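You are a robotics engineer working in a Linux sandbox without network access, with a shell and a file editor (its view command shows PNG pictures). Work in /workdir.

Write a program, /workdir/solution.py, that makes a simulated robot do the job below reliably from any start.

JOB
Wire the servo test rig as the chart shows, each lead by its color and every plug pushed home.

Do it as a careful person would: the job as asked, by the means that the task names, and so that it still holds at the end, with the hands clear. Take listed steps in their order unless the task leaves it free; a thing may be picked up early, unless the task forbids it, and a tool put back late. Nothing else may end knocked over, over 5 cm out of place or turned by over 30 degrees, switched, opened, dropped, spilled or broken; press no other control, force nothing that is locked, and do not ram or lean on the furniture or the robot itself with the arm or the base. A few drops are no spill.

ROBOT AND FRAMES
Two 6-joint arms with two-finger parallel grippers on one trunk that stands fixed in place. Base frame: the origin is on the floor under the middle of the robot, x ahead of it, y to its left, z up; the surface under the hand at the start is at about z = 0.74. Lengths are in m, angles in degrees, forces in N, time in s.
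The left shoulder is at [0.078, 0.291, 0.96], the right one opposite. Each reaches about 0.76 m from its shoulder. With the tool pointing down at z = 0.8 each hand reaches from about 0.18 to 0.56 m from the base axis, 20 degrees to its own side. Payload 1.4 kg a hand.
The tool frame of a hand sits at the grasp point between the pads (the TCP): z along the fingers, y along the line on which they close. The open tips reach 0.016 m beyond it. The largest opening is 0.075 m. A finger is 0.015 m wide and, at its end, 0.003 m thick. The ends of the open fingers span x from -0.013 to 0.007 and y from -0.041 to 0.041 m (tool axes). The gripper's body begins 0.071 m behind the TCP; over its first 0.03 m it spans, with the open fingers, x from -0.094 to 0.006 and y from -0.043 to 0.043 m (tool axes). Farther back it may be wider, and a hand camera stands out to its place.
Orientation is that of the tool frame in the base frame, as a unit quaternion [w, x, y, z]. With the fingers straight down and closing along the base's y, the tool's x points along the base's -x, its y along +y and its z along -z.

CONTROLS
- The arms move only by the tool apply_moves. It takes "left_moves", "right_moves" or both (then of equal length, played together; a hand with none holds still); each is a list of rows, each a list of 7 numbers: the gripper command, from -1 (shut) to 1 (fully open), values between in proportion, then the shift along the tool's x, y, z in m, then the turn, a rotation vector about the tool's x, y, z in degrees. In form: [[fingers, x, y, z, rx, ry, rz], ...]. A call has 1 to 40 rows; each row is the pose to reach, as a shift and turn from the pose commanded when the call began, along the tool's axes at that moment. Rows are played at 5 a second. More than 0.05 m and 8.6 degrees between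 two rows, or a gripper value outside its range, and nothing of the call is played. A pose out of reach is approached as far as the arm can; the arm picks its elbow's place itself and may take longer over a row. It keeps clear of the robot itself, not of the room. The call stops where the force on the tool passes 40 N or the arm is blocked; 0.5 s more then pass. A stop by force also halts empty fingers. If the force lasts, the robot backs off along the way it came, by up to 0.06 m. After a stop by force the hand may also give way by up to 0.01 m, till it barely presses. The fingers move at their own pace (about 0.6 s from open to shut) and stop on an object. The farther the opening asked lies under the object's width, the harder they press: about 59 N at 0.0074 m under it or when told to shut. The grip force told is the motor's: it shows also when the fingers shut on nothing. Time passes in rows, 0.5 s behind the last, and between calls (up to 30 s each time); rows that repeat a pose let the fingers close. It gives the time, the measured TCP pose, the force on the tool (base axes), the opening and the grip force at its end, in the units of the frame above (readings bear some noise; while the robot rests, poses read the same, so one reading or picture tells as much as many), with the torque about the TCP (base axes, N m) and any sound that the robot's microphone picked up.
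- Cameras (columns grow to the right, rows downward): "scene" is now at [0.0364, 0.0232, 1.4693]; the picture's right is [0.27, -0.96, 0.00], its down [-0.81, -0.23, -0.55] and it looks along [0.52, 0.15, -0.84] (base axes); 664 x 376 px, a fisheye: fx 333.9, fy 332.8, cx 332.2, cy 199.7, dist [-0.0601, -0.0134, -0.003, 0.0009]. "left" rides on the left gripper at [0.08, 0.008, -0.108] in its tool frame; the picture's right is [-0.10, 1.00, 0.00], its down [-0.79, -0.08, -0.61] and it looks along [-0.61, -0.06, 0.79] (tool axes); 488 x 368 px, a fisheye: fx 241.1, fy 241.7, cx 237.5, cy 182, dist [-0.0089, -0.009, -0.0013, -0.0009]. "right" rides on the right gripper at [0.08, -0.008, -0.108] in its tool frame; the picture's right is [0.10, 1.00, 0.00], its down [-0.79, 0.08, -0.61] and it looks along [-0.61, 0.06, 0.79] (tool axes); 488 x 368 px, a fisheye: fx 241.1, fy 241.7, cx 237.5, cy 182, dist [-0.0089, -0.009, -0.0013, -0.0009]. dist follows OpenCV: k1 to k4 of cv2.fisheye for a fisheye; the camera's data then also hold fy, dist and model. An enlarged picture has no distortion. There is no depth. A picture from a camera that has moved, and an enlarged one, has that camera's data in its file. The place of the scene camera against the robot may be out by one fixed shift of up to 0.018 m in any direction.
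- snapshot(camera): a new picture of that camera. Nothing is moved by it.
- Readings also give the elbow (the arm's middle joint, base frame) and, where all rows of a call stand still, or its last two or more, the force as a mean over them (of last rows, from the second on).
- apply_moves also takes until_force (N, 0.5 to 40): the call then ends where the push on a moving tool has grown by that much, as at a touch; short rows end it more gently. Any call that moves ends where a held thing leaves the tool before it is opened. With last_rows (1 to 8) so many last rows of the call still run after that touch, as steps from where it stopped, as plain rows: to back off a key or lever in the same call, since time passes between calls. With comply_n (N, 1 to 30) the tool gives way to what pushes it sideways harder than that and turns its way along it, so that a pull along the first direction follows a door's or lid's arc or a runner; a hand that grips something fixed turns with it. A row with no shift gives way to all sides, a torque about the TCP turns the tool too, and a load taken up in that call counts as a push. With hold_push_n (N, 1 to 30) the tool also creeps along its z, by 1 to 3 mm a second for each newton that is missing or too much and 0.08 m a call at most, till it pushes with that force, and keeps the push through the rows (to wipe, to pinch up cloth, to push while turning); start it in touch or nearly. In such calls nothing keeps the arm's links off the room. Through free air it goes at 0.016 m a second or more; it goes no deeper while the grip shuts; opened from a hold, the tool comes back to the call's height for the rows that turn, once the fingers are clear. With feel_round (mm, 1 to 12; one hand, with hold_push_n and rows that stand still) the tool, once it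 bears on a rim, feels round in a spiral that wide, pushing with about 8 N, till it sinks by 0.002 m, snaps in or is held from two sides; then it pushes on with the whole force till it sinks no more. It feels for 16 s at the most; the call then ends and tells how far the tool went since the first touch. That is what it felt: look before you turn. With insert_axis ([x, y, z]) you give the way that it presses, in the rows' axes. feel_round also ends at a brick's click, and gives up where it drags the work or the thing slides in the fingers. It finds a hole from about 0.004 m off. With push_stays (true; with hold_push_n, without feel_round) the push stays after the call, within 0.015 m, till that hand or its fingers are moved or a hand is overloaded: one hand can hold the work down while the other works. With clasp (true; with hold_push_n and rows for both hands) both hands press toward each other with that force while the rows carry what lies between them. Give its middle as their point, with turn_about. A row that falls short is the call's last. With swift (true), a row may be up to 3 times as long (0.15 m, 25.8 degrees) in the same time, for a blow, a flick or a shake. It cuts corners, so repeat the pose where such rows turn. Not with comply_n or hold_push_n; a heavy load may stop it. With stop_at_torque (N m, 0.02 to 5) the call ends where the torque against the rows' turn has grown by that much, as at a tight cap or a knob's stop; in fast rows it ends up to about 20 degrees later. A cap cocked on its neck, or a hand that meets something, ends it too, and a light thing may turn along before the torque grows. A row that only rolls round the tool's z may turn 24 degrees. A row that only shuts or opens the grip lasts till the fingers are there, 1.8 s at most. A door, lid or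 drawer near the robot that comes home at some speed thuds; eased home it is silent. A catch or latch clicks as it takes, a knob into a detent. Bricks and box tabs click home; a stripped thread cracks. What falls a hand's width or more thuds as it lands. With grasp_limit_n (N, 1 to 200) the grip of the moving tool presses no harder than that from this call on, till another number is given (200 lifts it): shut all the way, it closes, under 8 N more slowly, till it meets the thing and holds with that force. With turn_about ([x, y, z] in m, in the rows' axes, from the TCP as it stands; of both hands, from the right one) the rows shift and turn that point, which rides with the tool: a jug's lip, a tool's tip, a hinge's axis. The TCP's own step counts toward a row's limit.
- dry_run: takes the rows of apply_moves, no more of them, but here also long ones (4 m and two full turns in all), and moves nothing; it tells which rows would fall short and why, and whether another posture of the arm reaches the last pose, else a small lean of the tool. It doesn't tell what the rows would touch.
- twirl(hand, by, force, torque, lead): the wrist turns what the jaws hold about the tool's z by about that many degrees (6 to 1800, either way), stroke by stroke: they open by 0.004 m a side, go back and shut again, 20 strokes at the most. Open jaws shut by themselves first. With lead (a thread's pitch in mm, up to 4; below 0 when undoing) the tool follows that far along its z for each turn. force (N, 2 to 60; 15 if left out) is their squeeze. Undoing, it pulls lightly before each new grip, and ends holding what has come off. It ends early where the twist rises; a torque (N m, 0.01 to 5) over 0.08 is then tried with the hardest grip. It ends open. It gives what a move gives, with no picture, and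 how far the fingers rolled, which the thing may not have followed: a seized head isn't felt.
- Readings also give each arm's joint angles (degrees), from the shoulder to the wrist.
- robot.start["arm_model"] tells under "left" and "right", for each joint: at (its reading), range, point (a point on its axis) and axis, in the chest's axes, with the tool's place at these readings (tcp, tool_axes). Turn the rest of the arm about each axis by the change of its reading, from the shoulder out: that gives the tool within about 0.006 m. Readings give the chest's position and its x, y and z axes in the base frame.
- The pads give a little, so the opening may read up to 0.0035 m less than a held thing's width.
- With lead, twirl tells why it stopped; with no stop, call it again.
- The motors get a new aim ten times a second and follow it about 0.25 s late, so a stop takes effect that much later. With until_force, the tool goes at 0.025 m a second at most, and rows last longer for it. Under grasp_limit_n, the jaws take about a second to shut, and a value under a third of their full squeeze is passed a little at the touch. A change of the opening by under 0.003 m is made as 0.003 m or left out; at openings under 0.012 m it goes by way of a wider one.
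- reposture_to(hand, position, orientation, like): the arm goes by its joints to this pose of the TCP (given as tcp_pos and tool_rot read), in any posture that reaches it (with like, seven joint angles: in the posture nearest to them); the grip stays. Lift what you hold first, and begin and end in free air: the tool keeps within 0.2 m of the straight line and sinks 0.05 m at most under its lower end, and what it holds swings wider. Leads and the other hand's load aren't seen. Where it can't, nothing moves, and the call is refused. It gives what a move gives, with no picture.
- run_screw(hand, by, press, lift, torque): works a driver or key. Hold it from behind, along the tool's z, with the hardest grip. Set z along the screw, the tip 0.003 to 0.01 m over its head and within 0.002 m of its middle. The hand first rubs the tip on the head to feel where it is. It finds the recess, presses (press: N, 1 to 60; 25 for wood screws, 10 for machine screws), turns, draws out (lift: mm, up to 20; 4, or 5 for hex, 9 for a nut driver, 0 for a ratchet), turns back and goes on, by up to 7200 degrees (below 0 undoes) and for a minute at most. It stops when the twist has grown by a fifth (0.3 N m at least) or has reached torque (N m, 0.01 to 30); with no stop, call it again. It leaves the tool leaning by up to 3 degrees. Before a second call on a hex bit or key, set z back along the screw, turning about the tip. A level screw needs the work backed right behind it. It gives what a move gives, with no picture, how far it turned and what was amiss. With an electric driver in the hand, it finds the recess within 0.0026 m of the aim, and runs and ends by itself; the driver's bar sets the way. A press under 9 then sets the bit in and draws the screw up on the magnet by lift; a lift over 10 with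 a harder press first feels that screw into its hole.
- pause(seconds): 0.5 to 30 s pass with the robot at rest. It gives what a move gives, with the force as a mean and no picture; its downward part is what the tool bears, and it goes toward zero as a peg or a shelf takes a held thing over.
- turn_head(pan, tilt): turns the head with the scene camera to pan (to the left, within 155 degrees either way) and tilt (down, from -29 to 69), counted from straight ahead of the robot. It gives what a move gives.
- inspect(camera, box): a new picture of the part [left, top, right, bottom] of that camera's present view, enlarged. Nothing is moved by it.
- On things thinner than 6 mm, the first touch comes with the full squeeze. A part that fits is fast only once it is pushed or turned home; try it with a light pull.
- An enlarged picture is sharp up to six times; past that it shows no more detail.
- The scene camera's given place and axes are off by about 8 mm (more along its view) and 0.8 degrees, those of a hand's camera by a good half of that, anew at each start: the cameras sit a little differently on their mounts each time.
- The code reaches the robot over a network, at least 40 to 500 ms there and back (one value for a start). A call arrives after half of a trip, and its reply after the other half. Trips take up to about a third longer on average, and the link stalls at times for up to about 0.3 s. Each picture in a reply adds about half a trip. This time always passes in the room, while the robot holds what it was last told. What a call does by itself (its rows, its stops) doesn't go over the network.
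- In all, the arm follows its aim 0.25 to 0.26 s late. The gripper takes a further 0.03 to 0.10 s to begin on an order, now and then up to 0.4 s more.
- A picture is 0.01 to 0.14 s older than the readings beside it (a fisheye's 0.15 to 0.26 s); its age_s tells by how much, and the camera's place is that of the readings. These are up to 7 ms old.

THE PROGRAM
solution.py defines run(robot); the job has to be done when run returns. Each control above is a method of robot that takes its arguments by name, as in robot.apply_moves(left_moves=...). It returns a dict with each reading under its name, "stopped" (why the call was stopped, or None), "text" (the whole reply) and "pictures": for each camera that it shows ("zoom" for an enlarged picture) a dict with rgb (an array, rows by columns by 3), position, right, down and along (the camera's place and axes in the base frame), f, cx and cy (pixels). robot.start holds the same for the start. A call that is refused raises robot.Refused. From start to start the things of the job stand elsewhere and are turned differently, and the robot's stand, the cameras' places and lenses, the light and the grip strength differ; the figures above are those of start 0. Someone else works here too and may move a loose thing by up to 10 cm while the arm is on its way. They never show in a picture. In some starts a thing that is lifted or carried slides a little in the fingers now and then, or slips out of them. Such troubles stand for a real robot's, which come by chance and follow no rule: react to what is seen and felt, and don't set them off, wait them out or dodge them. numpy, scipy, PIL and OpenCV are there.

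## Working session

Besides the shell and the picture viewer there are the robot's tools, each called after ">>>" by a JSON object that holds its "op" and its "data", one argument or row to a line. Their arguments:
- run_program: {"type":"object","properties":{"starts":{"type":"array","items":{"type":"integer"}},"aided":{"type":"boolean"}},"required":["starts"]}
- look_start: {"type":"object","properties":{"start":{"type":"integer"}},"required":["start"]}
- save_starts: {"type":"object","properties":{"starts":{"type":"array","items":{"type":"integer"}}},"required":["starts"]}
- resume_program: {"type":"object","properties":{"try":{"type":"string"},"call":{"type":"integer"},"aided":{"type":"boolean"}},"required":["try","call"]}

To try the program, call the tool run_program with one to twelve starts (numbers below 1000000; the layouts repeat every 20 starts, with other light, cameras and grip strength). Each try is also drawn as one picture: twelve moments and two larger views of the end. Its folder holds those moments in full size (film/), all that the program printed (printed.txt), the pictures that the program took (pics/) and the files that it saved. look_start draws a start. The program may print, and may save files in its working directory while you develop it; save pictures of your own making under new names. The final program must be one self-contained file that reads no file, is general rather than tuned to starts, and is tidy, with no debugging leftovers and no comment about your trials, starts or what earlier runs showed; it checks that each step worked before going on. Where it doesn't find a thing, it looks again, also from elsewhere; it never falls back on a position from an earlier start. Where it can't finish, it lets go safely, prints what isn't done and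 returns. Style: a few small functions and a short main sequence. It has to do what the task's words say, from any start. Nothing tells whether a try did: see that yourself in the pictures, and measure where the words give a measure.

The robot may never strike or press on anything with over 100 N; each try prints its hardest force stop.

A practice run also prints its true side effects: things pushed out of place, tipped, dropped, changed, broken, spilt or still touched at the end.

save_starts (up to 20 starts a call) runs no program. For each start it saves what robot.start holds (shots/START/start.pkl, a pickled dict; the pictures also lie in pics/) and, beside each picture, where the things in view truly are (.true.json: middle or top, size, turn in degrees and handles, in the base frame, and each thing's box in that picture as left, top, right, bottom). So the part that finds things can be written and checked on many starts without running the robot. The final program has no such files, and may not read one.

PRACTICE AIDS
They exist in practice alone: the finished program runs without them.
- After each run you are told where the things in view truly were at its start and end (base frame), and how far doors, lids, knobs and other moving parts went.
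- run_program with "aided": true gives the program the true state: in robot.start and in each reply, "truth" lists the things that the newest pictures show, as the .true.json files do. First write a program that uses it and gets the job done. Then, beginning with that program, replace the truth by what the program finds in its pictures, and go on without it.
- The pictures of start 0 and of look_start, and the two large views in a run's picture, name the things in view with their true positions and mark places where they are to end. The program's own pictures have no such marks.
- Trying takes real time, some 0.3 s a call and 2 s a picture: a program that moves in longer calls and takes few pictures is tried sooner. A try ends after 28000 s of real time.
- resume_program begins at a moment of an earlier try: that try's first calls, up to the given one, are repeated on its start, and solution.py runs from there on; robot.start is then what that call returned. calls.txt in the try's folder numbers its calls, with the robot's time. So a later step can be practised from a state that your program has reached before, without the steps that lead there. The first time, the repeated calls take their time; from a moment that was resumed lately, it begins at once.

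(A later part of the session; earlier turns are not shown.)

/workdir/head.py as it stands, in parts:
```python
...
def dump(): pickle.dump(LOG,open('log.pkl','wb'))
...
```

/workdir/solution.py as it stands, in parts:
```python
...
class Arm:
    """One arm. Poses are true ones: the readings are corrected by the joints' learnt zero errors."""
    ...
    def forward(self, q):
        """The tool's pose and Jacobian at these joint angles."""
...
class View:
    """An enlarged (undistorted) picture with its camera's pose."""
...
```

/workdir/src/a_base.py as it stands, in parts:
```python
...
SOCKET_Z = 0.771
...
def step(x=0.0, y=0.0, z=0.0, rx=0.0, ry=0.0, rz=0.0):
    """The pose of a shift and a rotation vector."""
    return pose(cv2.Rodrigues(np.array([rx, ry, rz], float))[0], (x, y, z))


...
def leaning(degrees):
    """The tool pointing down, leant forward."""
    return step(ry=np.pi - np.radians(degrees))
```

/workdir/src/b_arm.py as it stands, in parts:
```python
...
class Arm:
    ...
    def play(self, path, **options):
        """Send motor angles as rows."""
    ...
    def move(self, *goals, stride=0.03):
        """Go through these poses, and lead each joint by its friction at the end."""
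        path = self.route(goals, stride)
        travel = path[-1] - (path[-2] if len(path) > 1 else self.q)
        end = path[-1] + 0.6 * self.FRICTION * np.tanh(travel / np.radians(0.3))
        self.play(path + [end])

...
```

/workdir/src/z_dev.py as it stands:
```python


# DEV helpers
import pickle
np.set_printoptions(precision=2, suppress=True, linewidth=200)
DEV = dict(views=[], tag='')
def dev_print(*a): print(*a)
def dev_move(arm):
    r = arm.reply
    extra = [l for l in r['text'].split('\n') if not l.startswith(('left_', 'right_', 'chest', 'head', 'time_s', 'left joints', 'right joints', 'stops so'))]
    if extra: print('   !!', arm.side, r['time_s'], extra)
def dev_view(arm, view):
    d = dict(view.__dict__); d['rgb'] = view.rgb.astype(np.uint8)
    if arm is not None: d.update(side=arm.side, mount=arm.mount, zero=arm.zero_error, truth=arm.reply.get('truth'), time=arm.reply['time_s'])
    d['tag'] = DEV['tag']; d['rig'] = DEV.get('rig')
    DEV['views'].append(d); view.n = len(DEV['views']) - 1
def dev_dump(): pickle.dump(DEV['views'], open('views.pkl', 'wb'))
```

View /workdir/tmp/a.png

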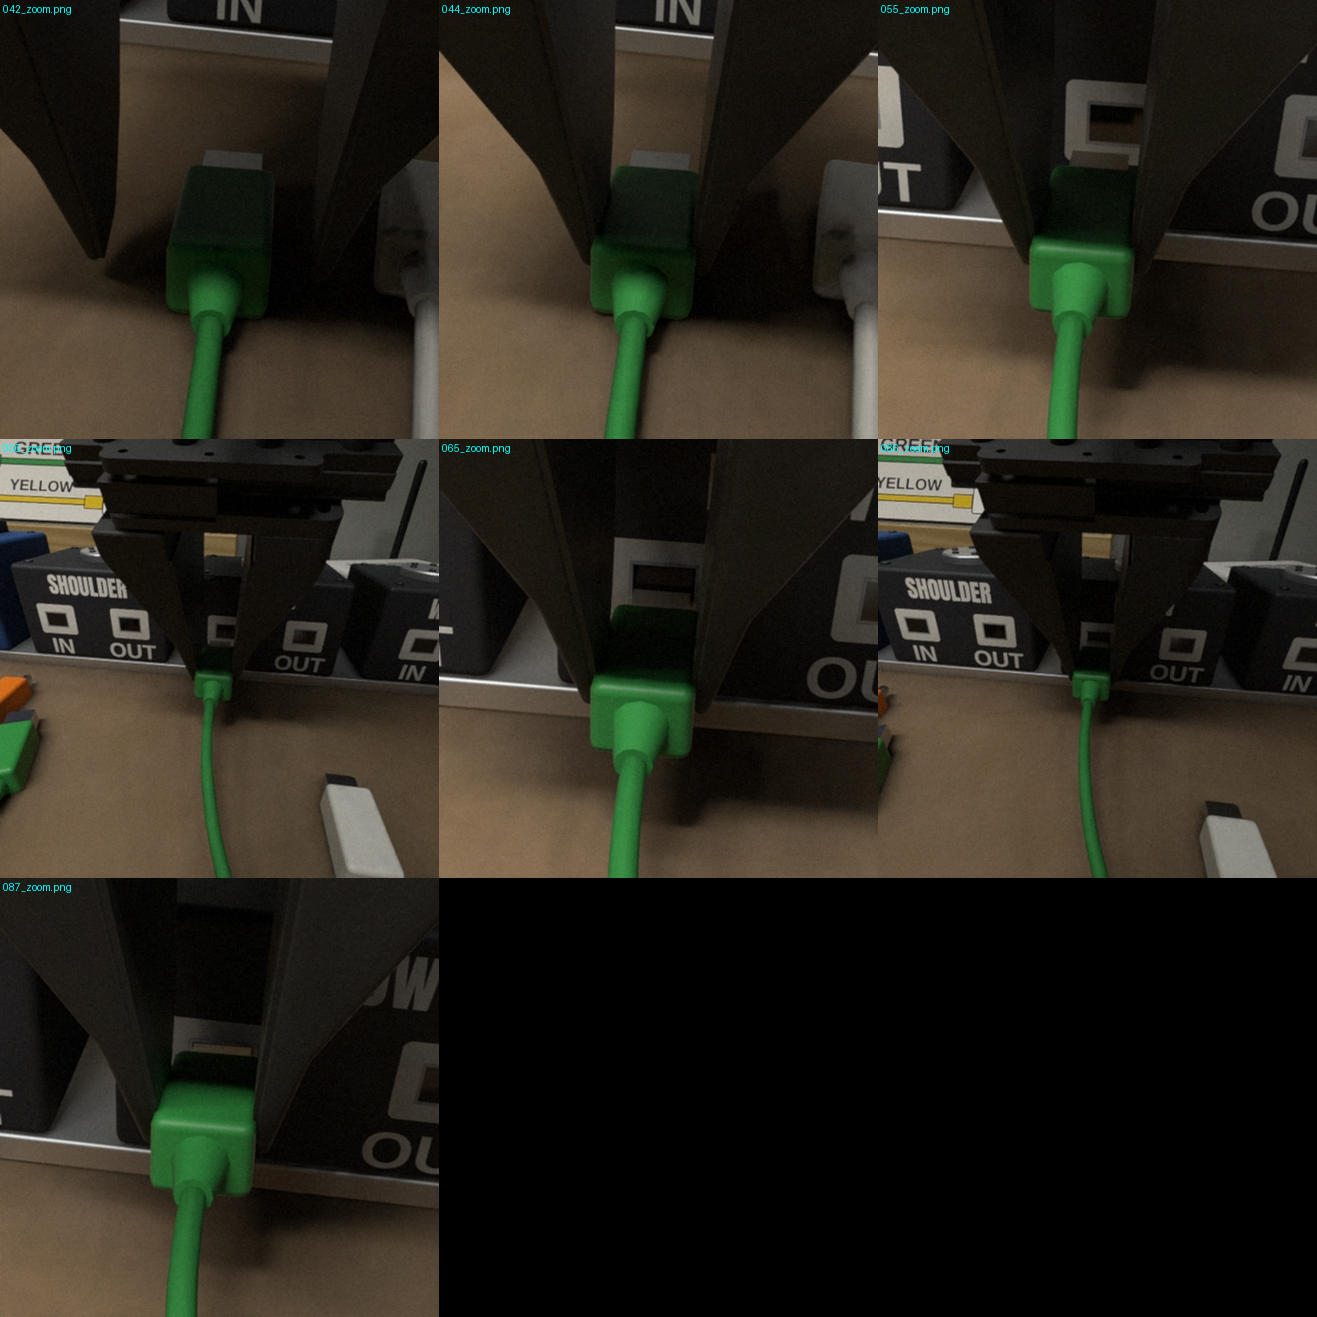

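```bash
cd /workdir; cat > devlib.py <<'EOF'
import pickle,sys,cv2,numpy as np,glob
sys.path.insert(0,'/workdir')
import solution as S
from solution import *
np.set_printoptions(precision=2,suppress=True,linewidth=200)
def load(run):
    out=[]
    for d in pickle.load(open(glob.glob(f'/workdir/runs/{run}*/views.pkl')[0],'rb')):
        v=S.View.__new__(S.View);v.__dict__.update(d);v.rgb=v.rgb.astype(np.float32);out.append(v)
    return out
class Fake:
    def __init__(s,k): s.start=pickle.load(open(f'/workdir/shots/{k}/start.pkl','rb'))
def save(ims,cols,name='a'):
    h=max(i.shape[0] for i in ims);w=max(i.shape[1] for i in ims)
    W=np.zeros((h*((len(ims)+cols-1)//cols),w*cols,3),np.uint8)
    for k,i in enumerate(ims):
        i=np.nan_to_num(i).clip(0,255).astype(np.uint8)
        if i.ndim==2:i=np.dstack([i]*3)
        W[k//cols*h:k//cols*h+i.shape[0],k%cols*w:k%cols*w+i.shape[1]]=i
    cv2.imwrite(f'/workdir/tmp/{name}.png',W[...,::-1])
EOF
cat > tmp/t1.py <<'EOF'
import sys;sys.path.insert(0,'/workdir')
from devlib import *
V=load('006')
ims=[]
for vs in (V[1:4],V[4:7]):
    ims.append(np.max([v.rgb for v in vs],0)[130:330,80:420][::-1,::-1]*1.4)
save([cv2.resize(i,None,fx=2,fy=2) for i in ims],2)
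arm=Arm(Fake(0),'right');q=V[-1].q;J=arm.forward(q)[1];print(np.degrees(q),J)
for dq,F in (([-0.53,1.1,-2.16,-2.37,-0.17,-0.47],[-8.3,-1.5,-0.4]),([-0.8,1.56,-2.35,-4.92,-0.1,-0.75],[-9.7,-1.4,2.4]),([-1.05,2.43,-3.28,-7.88,0.43,-0.75],[-14,-1.7,5.4])):
    tau=-J[:3].T@F;print(tau,tau/np.radians(dq))
EOF
python3 tmp/t1.py
```

```text
[16.24 41.94 89.84 31.04 94.86 15.16] [[-0.12 -0.16 -0.35 -0.23  0.05 -0.  ]
 [ 0.43 -0.05 -0.1  -0.07 -0.16  0.04]
 [ 0.   -0.43 -0.25 -0.03  0.   -0.  ]
 [ 0.   -0.28 -0.28 -0.28 -0.92  0.31]
 [ 0.    0.96  0.96  0.96 -0.27  0.  ]
 [ 1.    0.    0.    0.   -0.3  -0.95]]
[-0.37 -1.55 -3.13 -2.05  0.14  0.06] [ 40.43 -80.87  83.01  49.47 -47.65  -7.76]
[-0.59 -0.57 -2.9  -2.28  0.21  0.06] [  42.23  -20.8    70.6    26.55 -122.94   -4.5 ]
[-0.99  0.03 -3.66 -3.21  0.36  0.07] [54.01  0.69 63.88 23.34 47.46 -5.43]
```

View /workdir/tmp/a.png

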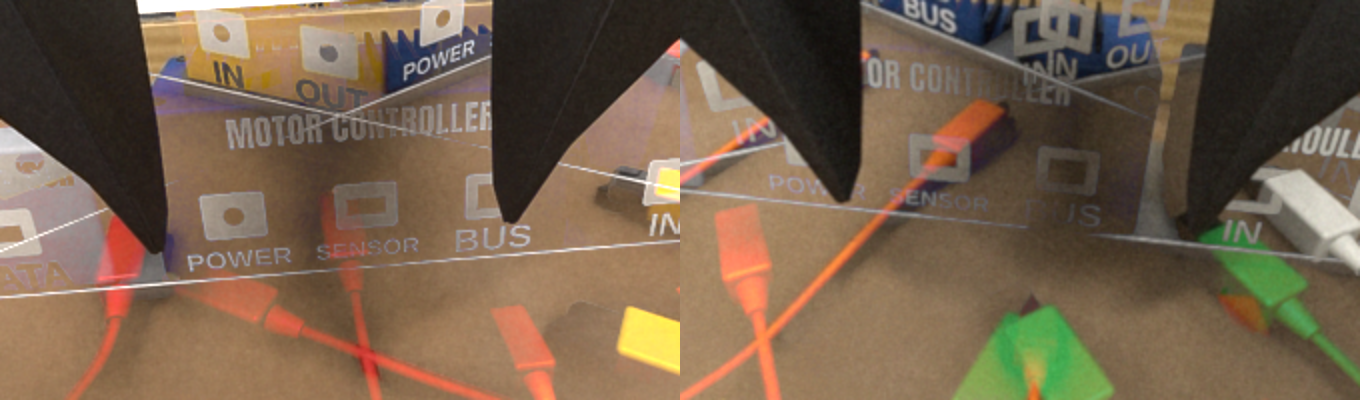

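```bash
cd /workdir
cat > src/x_fric.py <<'EOF'


def run(robot):
    arm = Arm(robot, 'right')
    log = []
    goal = step(0.47, -0.17, 0.81) @ leaning(25)
    arm.move(step(z=0.08) @ goal, goal)
    q0 = arm.q_aim.copy()
    def go(tag, path):
        arm.play(path); log.append((tag, arm.reply['time_s'], arm.q_aim.copy(), arm.q.copy(), arm.force, arm.reply['right_tcp_pos'], arm.reply['right_joint angles']))
    amp = np.radians([0.8, 2.6, 2.6, 2.0, 1.6, 1.6])
    tri = np.r_[np.arange(1, 9), np.arange(7, -9, -1), np.arange(-7, 9), np.arange(7, -1, -1)] / 8
    for name, sel in (('j2', [0, 1, 0, 0, 0, 0]), ('j3', [0, 0, 1, 0, 0, 0]), ('all', [1, 1, -1, 1, 1, 1])):
        for s in tri:
            go(name, [q0 + amp * sel * s])
    rng = np.random.default_rng(0)
    for k in range(8):
        go('away', [q0 + amp * rng.uniform(-1, 1, 6) * [1, .5, .5, 1, 1, 1]] * 2)
        path = [q0 + amp * [1, 1, -1, 1, 1, 1] * 0.5 * s for s in (1, 1.6, 0, -1.4, -1.4, 0, 1.2, 1.2, 0, -1, -1, 0, .8, .8, 0, -.6, -.6, 0, .4, 0)]
        go('dither', path)
    for k in range(4):
        go('rest', [q0] * 10)
    pickle.dump(log, open('fric.pkl', 'wb'))
EOF
cat src/a_base.py src/b_arm.py src/c_view.py src/d_cal.py src/z_dev.py src/x_fric.py > solution.py
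```

```text
(no output)
```

>>> {"op": "run_program", "data": {
  "starts": [0]
}}

```text
start 0: the program ran to its end; ended at 185 s after 165 calls; force stops 0; side effects: none; picture: runs/007_start0/film.png
truly, at the start (base frame, m): red lead middle [0.355, 0.222, 0.748]; red plug middle [0.423, 0.296, 0.747], turned -60.0 degrees; red plug middle [0.457, 0.238, 0.747], turned -60.0 degrees; orange lead middle [0.37, -0.027, 0.743]; orange plug middle [0.468, 0.011, 0.747], turned -88.0 degrees; orange plug middle [0.47, -0.057, 0.747], turned -88.0 degrees; white lead middle [0.321, -0.261, 0.743]; white plug middle [0.419, -0.229, 0.747], turned -91.0 degrees; white plug middle [0.418, -0.297, 0.747], turned -91.0 degrees; blue lead middle [0.247, 0.269, 0.743]; blue plug middle [0.335, 0.328, 0.747], turned -75.0 degrees; blue plug middle [0.352, 0.262, 0.747], turned -75.0 degrees; green lead middle [0.305, -0.17, 0.743]; green plug middle [0.401, -0.125, 0.747], turned -84.0 degrees; green plug middle [0.408, -0.193, 0.747], turned -84.0 degrees; yellow lead middle [0.3, 0.074, 0.743]
truly, at the end (base frame, m): red lead middle [0.355, 0.222, 0.748]; red plug middle [0.423, 0.296, 0.747], turned -60.0 degrees; red plug middle [0.457, 0.238, 0.747], turned -60.0 degrees; orange lead middle [0.37, -0.027, 0.743]; orange plug middle [0.468, 0.011, 0.747], turned -88.0 degrees; orange plug middle [0.47, -0.057, 0.747], turned -88.0 degrees; white lead middle [0.321, -0.261, 0.743]; white plug middle [0.419, -0.229, 0.747], turned -91.0 degrees; white plug middle [0.418, -0.297, 0.747], turned -91.0 degrees; blue lead middle [0.247, 0.269, 0.743]; blue plug middle [0.335, 0.328, 0.747], turned -75.0 degrees; blue plug middle [0.352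, 0.262, 0.747], turned -75.0 degrees; green lead middle [0.305, -0.17, 0.743]; green plug middle [0.401, -0.125, 0.747], turned -84.0 degrees; green plug middle [0.408, -0.193, 0.747], turned -84.0 degrees; yellow lead middle [0.3, 0.074, 0.743]
```

```bash
cd /workdir; python3 -c "import matplotlib" ; cat > tmp/t2.py <<'EOF'
import pickle,numpy as np,cv2
np.set_printoptions(precision=2,suppress=True,linewidth=200)
L=pickle.load(open('runs/007_start0/fric.pkl','rb'))
q0=L[-1][2]
W=np.full((600,1400,3),255,np.uint8)
def plot(i,tag,k):
    x0,y0=(i%4)*350+175,(i//4)*300+150
    A=np.degrees([l[2]-q0 for l in L if l[0]==tag])[:,k];Q=np.degrees([l[3]-q0 for l in L if l[0]==tag])[:,k]
    for g in range(-2,3):
        cv2.line(W,(x0+g*55,y0-130),(x0+g*55,y0+130),(220,220,220));cv2.line(W,(x0-160,y0+g*55),(x0+160,y0+g*55),(220,220,220))
    P=np.c_[x0+A*55,y0-Q*55].astype(np.int32);cv2.polylines(W,[P],False,(255,0,0))
    for p in P: cv2.circle(W,tuple(map(int,p)),2,(0,0,255),-1)
    cv2.putText(W,f'{tag} j{k+1}',(x0-160,y0-120),0,.6,(0,0,0))
plot(0,'j2',1);plot(1,'j3',2)
for k in range(6):plot(2+k,'all',k)
cv2.imwrite('tmp/a.png',W)
for l in L:
    if l[0] in('dither','rest'):print(l[0],l[1],np.degrees(l[3]-l[2]),np.array(l[5])*1000,l[4])
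EOF
python3 tmp/t2.py
```

```text
dither 133.9 [ 0.02  0.18 -0.34 -0.05 -0.09 -0.03] [ 467.8 -170.3  803. ] [1.  0.2 0.4]
dither 139.6 [ 0.01  0.17  0.17 -0.43 -0.16 -0.14] [ 466.1 -170.9  801.1] [-0.6 -1.   0.1]
dither 145.4 [ 0.05  0.43  0.17  0.1  -0.01  0.05] [ 463.4 -171.8  798.8] [ 0.  -1.  -0.7]
dither 151.1 [ 0.03  0.17 -0.01  0.17  0.03  0.22] [ 465.  -171.4  801.4] [1.7 0.9 0.4]
dither 156.8 [ 0.03  0.31  0.07  0.04 -0.14  0.15] [ 464.5 -171.1  800.1] [0.2 0.7 0.1]
dither 162.6 [ 0.07  0.28  0.24 -0.05  0.    0.28] [ 463.9 -171.3  799.7] [ 0.3 -0.6 -0.1]
dither 168.3 [-0.03  0.22  0.1  -0.04 -0.12  0.08] [ 465.  -171.5  800.7] [ 1.3 -0.2 -0.8]
dither 174.0 [ 0.09  0.28  0.42 -0.2   0.12  0.28] [ 463.4 -171.7  799. ] [-0.5 -0.1 -0.2]
rest 176.7 [ 0.09  0.27  0.38 -0.15  0.12  0.28] [ 463.5 -171.7  799.2] [-0.49 -0.25 -0.64]
rest 179.3 [ 0.09  0.3   0.3  -0.1   0.12  0.28] [ 463.7 -171.6  799.3] [-0.52 -0.24 -0.64]
rest 182.0 [ 0.09  0.29  0.26 -0.05  0.12  0.28] [ 463.8 -171.6  799.5] [-0.31 -0.07 -0.25]
rest 184.7 [ 0.14  0.28  0.35 -0.25  0.18  0.3 ] [ 464.  -171.3  799.4] [-0.45 -0.11 -0.49]Traceback (most recent call last):
  File "<string>", line 1, in <module>
    import matplotlib
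ModuleNotFoundError: No module named 'matplotlib'
```

View /workdir/tmp/a.png

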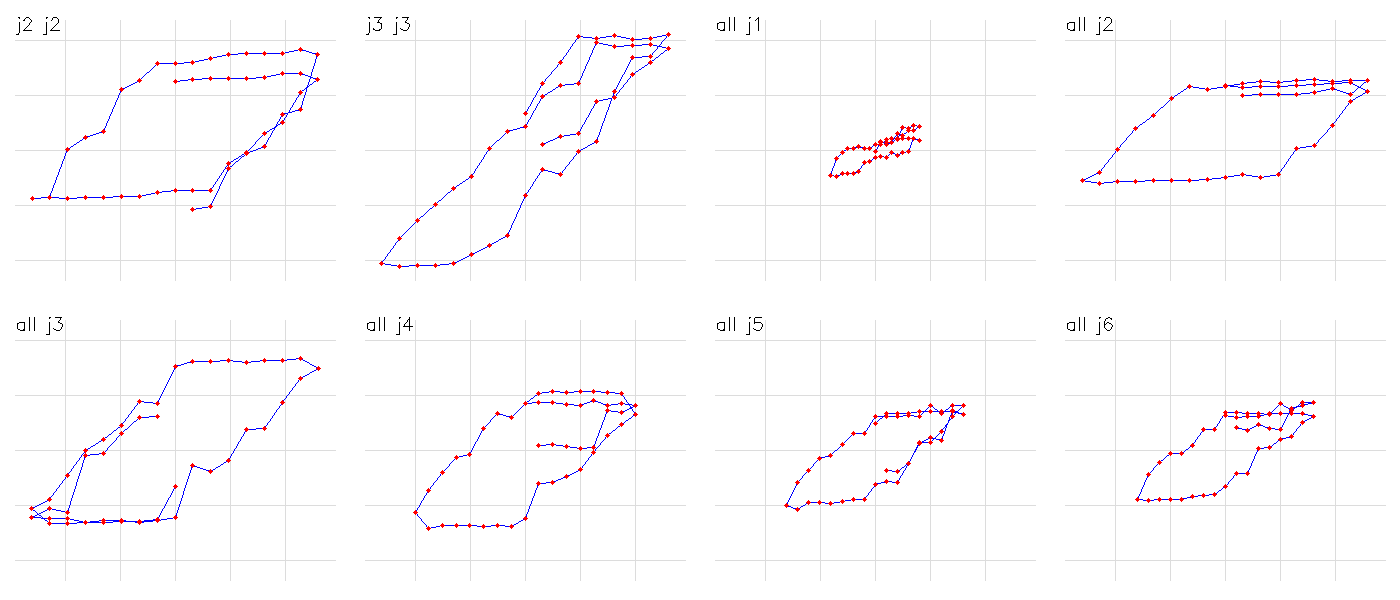

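```bash
cd /workdir && ls && cat src/a_base.py src/b_arm.py
```

```text
devlib.py
head.py
kin.py
mont.py
pics
rigfit.py
runs
shots
solution.py
src
start0
tmp
"""Wire the servo test rig: six leads, each into its two sockets as the chart shows."""
import cv2
import numpy as np
from numpy.linalg import inv, norm
from scipy.ndimage import gaussian_filter1d
from scipy.optimize import least_squares, minimize
from scipy.spatial.transform import Rotation

# The rig's frame: origin in the middle of the row of sockets, x into the devices, y left, z up.
TABLE_Z = 0.74
SOCKET_Z = 0.771
SOCKET_Y = 0.3425 - np.cumsum([0, 71, 48, 81, 85, 50, 50, 71, 48, 62, 48, 71]) / 1000
BARREL, FLAT, BLOCK = (0.0035, 0.0035), (0.00695, 0.00315), (0.00685, 0.0048)
HOLES = [BARREL] * 3 + [FLAT, BARREL, FLAT] + [BLOCK] * 6      # half width, half height
PLATE = (0.012, 0.010)
POWER_OUT, STOP_IN, STOP_OUT, FORCE_DATA, MOTOR_POWER, MOTOR_SENSOR, MOTOR_BUS, \
    SHOULDER_IN, SHOULDER_OUT, ELBOW_IN, ELBOW_OUT, WRIST_IN = range(12)
CHART = {"red": (POWER_OUT, STOP_IN), "orange": (STOP_OUT, MOTOR_POWER),
         "white": (FORCE_DATA, MOTOR_SENSOR), "blue": (MOTOR_BUS, SHOULDER_IN),
         "green": (SHOULDER_OUT, ELBOW_IN), "yellow": (ELBOW_OUT, WRIST_IN)}

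# A plug's frame: origin in the middle of its body, x towards its pin, z up.
BODY_LENGTH, BODY_HEIGHT, SLEEVE_LENGTH = 0.030, 0.014, 0.011
BODY_WIDTH = dict(red=0.014, orange=0.014, white=0.017, blue=0.017, green=0.017, yellow=0.017)
PIN_LENGTH = dict(red=0.009, orange=0.009, white=0.008, blue=0.012, green=0.012, yellow=0.012)

LEAN = 25                                   # the fingers slant, so the tool leans to clear the devices
FINGERTIP = np.array([0.007, 0.0015, 0.016])  # a finger's rear corner, y counted from its pad
FULL_OPENING = 0.075


class Setback(Exception):
    """A step did not work; the plug is tried anew."""


# ---------------------------------------------------------------- poses

def pose(rot, pos):
    out = np.eye(4)
    out[:3, :3], out[:3, 3] = rot, pos
    return out


def step(x=0.0, y=0.0, z=0.0, rx=0.0, ry=0.0, rz=0.0):
    """The pose of a shift and a rotation vector."""
    return pose(cv2.Rodrigues(np.array([rx, ry, rz], float))[0], (x, y, z))


def as_step(t):
    return np.r_[t[:3, 3], Rotation.from_matrix(t[:3, :3]).as_rotvec()]


def transform(t, points):
    return np.asarray(points) @ t[:3, :3].T + t[:3, 3]


def heading(t):
    return np.arctan2(t[1, 0], t[0, 0])


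def leaning(degrees):
    """The tool pointing down, leant forward."""
    return step(ry=np.pi - np.radians(degrees))


# ---------------------------------------------------------------- arms

class Arm:
    """One arm. Poses are true ones: the readings are corrected by the joints' learnt zero errors."""
    JOINTS = [0, 1, 3, 4, 5, 6]
    FRICTION = np.radians([0.25, 1.1, 1.1, 0.8, 0.7, 0.7])    # how far each joint trails its aim

    def __init__(self, robot, side):
        self.robot, self.side = robot, side
        self.sign = 1 if side == "left" else -1
        model, chest = robot.start["arm_model"][side], np.array(robot.start["chest position"])
        self.q0 = np.radians(model["at"])[self.JOINTS]
        self.limits = np.radians(model["range"])[self.JOINTS]
        self.pivots = np.array(model["point"])[self.JOINTS] + chest
        self.axes = np.array([a / norm(a) for a in np.array(model["axis"])[self.JOINTS]])
        self.tool0 = pose(Rotation.from_matrix(np.transpose(model["tool_axes"])).as_matrix(),
                          model["tcp"] + chest)
        self.zero_error = np.zeros(6)
        self.opening = FULL_OPENING
        self.read(robot.start)
        self.aim, self.q_aim = self.forward(self.q)[0], self.q
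        self.lens = robot.start["pictures"][side]
        self.mount = inv(self.aim) @ camera_pose(self.lens)

    def forward(self, q):
        """The tool's pose and Jacobian at these joint angles."""
        t, pivots, axes = np.eye(4), [], []
        for pivot, axis, angle in zip(self.pivots, self.axes, q - self.q0):
            pivots.append(transform(t, pivot))
            axes.append(t[:3, :3] @ axis)
            rot = cv2.Rodrigues(axis * angle)[0]
            t = t @ pose(rot, pivot - rot @ pivot)
        t = t @ self.tool0
        return t, np.c_[np.cross(axes, t[:3, 3] - pivots), axes].T

    def inverse(self, goal, q):
        """The joint angles near q that give this pose, or None."""
        for _ in range(60):
            t, jac = self.forward(q)
            error = np.r_[goal[:3, 3] - t[:3, 3], as_step(goal @ inv(t))[3:]]
            if norm(error) < 2e-5:
                return q
            change = np.linalg.solve(jac.T @ jac + 1e-5 * np.eye(6), jac.T @ error)
            q = q + change * min(1, 0.3 / abs(change).max())
        return None

    def read(self, reply):
        w, *xyz = reply[self.side + "_tool_rot"]
        measured = pose(Rotation.from_quat([*xyz, w]).as_matrix(), reply[self.side + "_tcp_pos"])
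        coarse = np.radians(reply[self.side + "_joint angles"])[self.JOINTS]
        fine = self.inverse(measured, coarse)
        self.q = coarse if fine is None else fine
        self.width = reply[self.side + "_grip_width"]
        self.force = np.array(reply.get(self.side + "_mean force", reply[self.side + "_force"]))
        self.reply = reply

    @property
    def tool(self):
        return self.forward(self.q + self.zero_error)[0]

    def joints_for(self, goal, q=None):
        """The motor angles for a true pose, or None if it is out of reach."""
        q = self.inverse(goal, (self.q if q is None else q) + self.zero_error)
        if q is None:
            return None
        q = q - self.zero_error
        margin = np.radians([4, 4, 12, 4, 4, 4])
        return q if np.all((q > self.limits[:, 0] + margin) & (q < self.limits[:, 1] - margin)) else None

    def play(self, path, **options):
        """Send motor angles as rows."""
        fingers = 2 * self.opening / FULL_OPENING - 1
        for first in range(0, len(path), 40):
            part = path[first:first + 40]
            aims = [self.forward(q)[0] for q in part]
            steps = [as_step(inv(self.aim) @ aim) for aim in aims]
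            rows = [[fingers, *s[:3].tolist(), *np.degrees(s[3:]).tolist()] for s in steps]
            self.read(self.robot.apply_moves(**{self.side + "_moves": rows}, **options))
            self.aim, self.q_aim = aims[-1], part[-1]
            dev_move(self)  # DEV
            if self.reply["stopped"]:
                self.aim, self.q_aim = self.forward(self.q)[0], self.q
                raise Setback(self.reply["stopped"])

    def route(self, goals, stride):
        """Motor angles along straight lines through these poses."""
        path, q, last = [], self.q_aim, self.forward(self.q_aim + self.zero_error)[0]
        for goal in goals:
            shift, turn = goal[:3, 3] - last[:3, 3], as_step(inv(last) @ goal)[3:]
            count = int(max(norm(shift) / stride, norm(turn) / np.radians(6.5))) + 1
            for share in np.arange(1, count + 1) / count:
                q = self.joints_for(step(*shift * share) @ last @ step(0, 0, 0, *turn * share), q)
                if q is None:
                    raise Setback("out of reach")
                path.append(q)
            last = goal
        return path

    def move(self, *goals, stride=0.03):
        """Go through these poses, and lead each joint by its friction at the end."""
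        path = self.route(goals, stride)
        travel = path[-1] - (path[-2] if len(path) > 1 else self.q)
        end = path[-1] + 0.6 * self.FRICTION * np.tanh(travel / np.radians(0.3))
        self.play(path + [end])

    def settle(self, goal, tolerance=0.0005):
        """Creep to a pose nearby, against the joints' friction."""
        want = self.joints_for(goal)
        if want is None:
            raise Setback("out of reach")
        for _ in range(7):
            miss = as_step(inv(goal) @ self.tool)
            dev_print('   settle', miss[:3] * 1000, np.degrees(miss[3:]), np.degrees(want - self.q).round(2), np.degrees(self.q_aim - self.q).round(2))  # DEV
            if norm(miss[:3]) < tolerance and norm(miss[3:]) < 20 * tolerance:
                return
            error, lead = want - self.q, self.q_aim - self.q
            pulling = lead * np.sign(error) > 0.7 * self.FRICTION
            lead = np.where(pulling, lead, 0.7 * self.FRICTION * np.sign(error))
            lead = np.where(abs(error) < np.radians(0.02), 0.5 * (self.q_aim - self.q), lead)
            self.play([(self.q_aim + want + lead) / 2, want + lead])

    def grip(self, opening):
        self.opening = opening
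        self.play([self.q_aim] * 2)

    def look(self, centre, half_angle):
        """An enlarged picture round a point of the tool's frame."""
        x, y, z = transform(inv(self.mount), centre)
        ray = np.array([x, y]) * np.arctan2(np.hypot(x, y), z) / np.hypot(x, y)
        middle = ray * self.lens["f"] + (self.lens["cx"], self.lens["cy"])
        half = np.radians(half_angle) * self.lens["f"]
        box = np.clip([*middle - half, *middle + half], 0, self.lens["rgb"].shape[1::-1] * 2)
        picture = self.robot.inspect(camera=self.side, box=[int(v) for v in box])["pictures"]["zoom"]
        view = View(picture, self.tool @ self.mount)
        view.q, view.tool, view.width = self.q, self.tool, self.width
        dev_view(self, view)  # DEV
        return view
```

```bash
cd /workdir && cat src/c_view.py src/d_cal.py src/z_dev.py
```

```text
# ---------------------------------------------------------------- pictures

def camera_pose(picture):
    axes = np.transpose([picture["right"], picture["down"], picture["along"]])
    return pose(Rotation.from_matrix(axes).as_matrix(), picture["position"])


class View:
    """An enlarged (undistorted) picture with its camera's pose."""

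    def __init__(self, picture, camera):
        self.rgb = picture["rgb"].astype(np.float32)
        self.f, self.centre = picture["f"], np.array([picture["cx"], picture["cy"]])
        self.camera = camera

    def project(self, frame, points):
        p = transform(inv(self.camera) @ frame, points)
        return p[..., :2] / np.maximum(p[..., 2:], 1e-3) * self.f + self.centre

    def sample(self, image, frame, points):
        """The image's values at these points; NaN outside of it."""
        uv = self.project(frame, points).reshape(len(points), -1, 2).astype(np.float32)
        values = cv2.remap(image, uv, None, cv2.INTER_LINEAR, borderValue=(np.nan,) * 4)
        return values.reshape(points.shape[:-1] + image.shape[2:])

    def outline(self, frame, solids):
        """How much of each pixel these convex solids cover."""
        mask = np.zeros(self.rgb.shape[:2], np.uint8)
        for corners in solids:
            hull = cv2.convexHull((self.project(frame, corners) * 16).clip(-1e6, 1e6).astype(np.int32))
            cv2.fillConvexPoly(mask, hull, 1, cv2.LINE_8, 4)
        return mask


def finger_solids(width):
    """Both fingers as convex pieces in the tool's frame."""
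    sections = [(0.016, -0.004, 0.003), (-0.008, -0.023, 0.008), (-0.07, -0.07, 0.036)]
    rings = [[(x, y, z) for x in (front, 0.008) for y in (width / 2, width / 2 + thick)]
             for z, front, thick in sections]
    return [np.array(rings[k] + rings[k + 1]) * (1, side, 1) for k in (0, 1) for side in (1, -1)]


def grid(a, b):
    return np.meshgrid(a, b, indexing="ij")


# ---------------------------------------------------------------- finding the rig

def rig_edges():
    """Short pieces of the plates' and holes' outlines: middle, way from light to dark, half length, socket."""
    pieces = []
    for socket, (y, hole) in enumerate(zip(SOCKET_Y, HOLES)):
        for axis in (0, 1):
            along, half = np.eye(3)[2 - axis], PLATE[1 - axis] / 2 - 0.001
            for out in (np.eye(3)[1 + axis], -np.eye(3)[1 + axis]):
                pieces += [((0, y, 0) + out * PLATE[axis] + along * s, out, half, socket) for s in (-half, half)]
                pieces.append(((0, y, 0) + out * hole[axis], -out,
                               0.0007 if hole == BARREL else hole[1 - axis] - 0.001, socket))
    return [np.array(column) for column in zip(*pieces)]


EDGES = rig_edges()


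def match_plates(view, rig, guesses, reach, hidden=None):
    """Slide the pattern of plates over the picture; gives the best of the guesses, shifted to fit."""
    n = int(reach * 1000)
    z, y = grid(np.arange(-14 - n, 15 + n) / 1000, np.arange(-360 - n, 361 + n) / 1000)
    pattern = np.zeros(y.shape, np.float32)
    for middle, hole in zip(SOCKET_Y, HOLES):
        for (w, h), value in ((np.add(PLATE, 0.003), -1), (PLATE, 1), (hole, -1)):
            pattern[(abs(y - middle) < w) & (abs(z) < h)] = value
    pattern[pattern > 0] = (pattern < 0).sum() / (pattern > 0).sum()
    light = np.log(view.rgb.min(2) + 12)
    if hidden is not None:
        light[hidden > 0] = np.nan
    best = (-np.inf, rig)
    for guess in guesses:
        front = view.sample(light, rig @ guess, np.dstack([0 * y, y, z]))
        known = np.isfinite(front).astype(np.float32)
        front = np.nan_to_num(front)
        front = np.clip(front - cv2.blur(front, (15, 15)) / (cv2.blur(known, (15, 15)) + 1e-3), -0.25, 0.25)
        score = cv2.matchTemplate(front * known, pattern[n:-n, n:-n], cv2.TM_CCORR)
        _, top, _, (col, row) = cv2.minMaxLoc(score)
        if top > best[0]:
            best = (top, rig @ guess @ step(0, (col - n) / 1000, (row - n) / 1000))
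    return best[1]


def find_edges(view, rig, reach, hidden):
    """For each piece of outline: whether it shows, and how far off it lies."""
    middle, out, half, socket = EDGES
    across = np.arange(-reach - 0.0006, reach + 0.00061, 0.0001)
    along = np.cross(out, (1, 0, 0))[:, None] * half[:, None, None] * np.linspace(-1, 1, 9)[:, None]
    points = (middle[:, None] + out[:, None] * across[:, None])[:, :, None] + along[:, None]
    rgb = view.sample(view.rgb, rig, points)
    light = np.where(np.isin(socket, (STOP_IN, STOP_OUT))[:, None, None], rgb[..., 2], rgb[..., 0])
    seen = np.isfinite(light).all((1, 2))
    if hidden is not None:
        seen &= view.sample(hidden.astype(np.float32), rig, points[:, len(across) // 2]).sum(1) == 0
    light = np.nan_to_num(light)
    fall = -7.5 * gaussian_filter1d(light, 3, axis=1, order=1) / (light.max((1, 2), keepdims=True) + 12)
    fall = np.sort(fall, axis=2)[:, :, :7].mean(2)
    peak = fall[:, 6:-6].argmax(1) + 6
    before, top, after = (fall[np.arange(len(fall)), peak + k] for k in (-1, 0, 1))
    offset = across[peak] + 0.00005 * (before - after) / np.minimum(before - 2 * top + after, -1e-9)
    return seen & (top > 0.03) & (top >= before) & (top >= after), offset


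def fit_rig(view, rig, doubt, reaches, hidden=None):
    """The rig's pose that fits the plates' edges, and the number of edges that agree with it.
    doubt: how far off the given pose may be, in metres and radians."""
    middle, out = EDGES[:2]
    pivot = step(y=np.clip((inv(rig) @ view.camera)[1, 3], -0.34, 0.34))
    spread = np.r_[np.repeat(doubt, 3), 0.0002]

    def moved(x):
        return rig @ pivot @ step(*x[:6]) @ inv(pivot)

    def misses(x):
        back = inv(moved(x))
        eye = transform(back, view.camera[:3, 3])
        rays = transform(back, found) - eye
        return ((eye - rays * eye[0] / rays[:, :1] - middle[seen]) * out[seen]).sum(1) - x[6]

    x = np.zeros(7)
    for reach in reaches:
        seen, offset = find_edges(view, moved(x), reach, hidden)
        found = transform(moved(x), (middle + out * offset[:, None])[seen])
        x = least_squares(lambda v: np.r_[misses(v) * 5 / reach, v / spread], x, loss="cauchy",
                          x_scale=spread, max_nfev=25).x
    dev_print('   rig fit', (abs(misses(x)) < reach / 3).sum(), seen.sum(), 'med %.3f bias %.2f' % (np.median(abs(misses(x))) * 1000, x[6] * 1000))  # DEV
    return moved(x), int((abs(misses(x)) < reach / 3).sum())


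# ---------------------------------------------------------------- calibration

def find_fingertips(arm, views):
    """Correct the camera's place on the hand by where the two fingertips show."""
    view = views[0]
    light = cv2.GaussianBlur(np.max([v.rgb[..., 0] for v in views], axis=0), (0, 0), 0.8)
    eye, rays = arm.mount[:3, 3], []
    for side in (1, -1):
        middle = side * (view.width / 2 + FINGERTIP[1])
        z, y = grid(np.arange(-0.008, 0.036, 0.0002), middle + np.arange(-0.016, 0.016, 0.0002))
        patch = view.sample(light, view.tool, np.dstack([FINGERTIP[0] + 0 * y, y, z]))
        dark, bright = np.percentile(patch[:30], 10), np.median(patch[-60:])
        count, labels, stats, _ = cv2.connectedComponentsWithStats((patch < (dark + bright) / 2).astype(np.uint8))
        finger = labels == 1 + stats[1:, cv2.CC_STAT_AREA].argmax()
        end = z[finger.sum(1) > 6].max()
        tip = finger & (z > end - 0.002)
        ray = np.array([FINGERTIP[0], y[tip].mean(), end]) - eye
        rays.append(ray / ray[0])
        dev_print('   tip', dark, bright, tip.sum(), y[tip].mean(), end)  # DEV
    between = (rays[0] + rays[1]) / 2 * (view.width + 2 * FINGERTIP[1]) / (rays[0][1] - rays[1][1])
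    shift = FINGERTIP * (1, 0, 1) - between - eye
    dev_print('   mount shift', shift * 1000)  # DEV
    if norm(shift) < 0.015:
        arm.mount = step(*shift) @ arm.mount


def learn_errors(arms, sightings, rig):
    """The joints' zero errors and the rig's pose that explain all sightings of the rig."""
    def unpack(x):
        return step(x[0], x[1], SOCKET_Z, rz=x[2]), dict(zip(arms, x[3:].reshape(-1, 6)))

    def misses(x):
        place, zero = unpack(x)
        out = [x[3:] / np.tile(np.radians([0.7, 0.7, 0.7, 2.5, 2.5, 2.5]), len(arms))]
        for arm, q, seen in sightings:
            pivot = step(y=inv(seen)[1, 3])
            camera = arm.forward(q + zero[arm])[0] @ arm.mount
            out.append(as_step(inv(place @ pivot) @ camera @ seen @ pivot) / np.repeat([0.001, 0.01], 3))
        return np.concatenate(out)

    first = np.r_[rig[:2, 3], heading(rig), np.concatenate([arm.zero_error for arm in arms])]
    result = least_squares(misses, first, loss="soft_l1", max_nfev=20)
    rig, zero = unpack(result.x)
    for arm in arms:
        arm.zero_error = zero[arm]
    dev_print('   learnt', rig[:3, 3], np.degrees(heading(rig)), np.degrees(result.x[3:]).round(1), '\n', result.fun[6 * len(arms):].reshape(-1, 6).round(1))  # DEV
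    return rig


# DEV helpers
import pickle
np.set_printoptions(precision=2, suppress=True, linewidth=200)
DEV = dict(views=[], tag='')
def dev_print(*a): print(*a)
def dev_move(arm):
    r = arm.reply
    extra = [l for l in r['text'].split('\n') if not l.startswith(('left_', 'right_', 'chest', 'head', 'time_s', 'left joints', 'right joints', 'stops so'))]
    if extra: print('   !!', arm.side, r['time_s'], extra)
def dev_view(arm, view):
    d = dict(view.__dict__); d['rgb'] = view.rgb.astype(np.uint8)
    if arm is not None: d.update(side=arm.side, mount=arm.mount, zero=arm.zero_error, truth=arm.reply.get('truth'), time=arm.reply['time_s'])
    d['tag'] = DEV['tag']; d['rig'] = DEV.get('rig')
    DEV['views'].append(d); view.n = len(DEV['views']) - 1
def dev_dump(): pickle.dump(DEV['views'], open('views.pkl', 'wb'))
```

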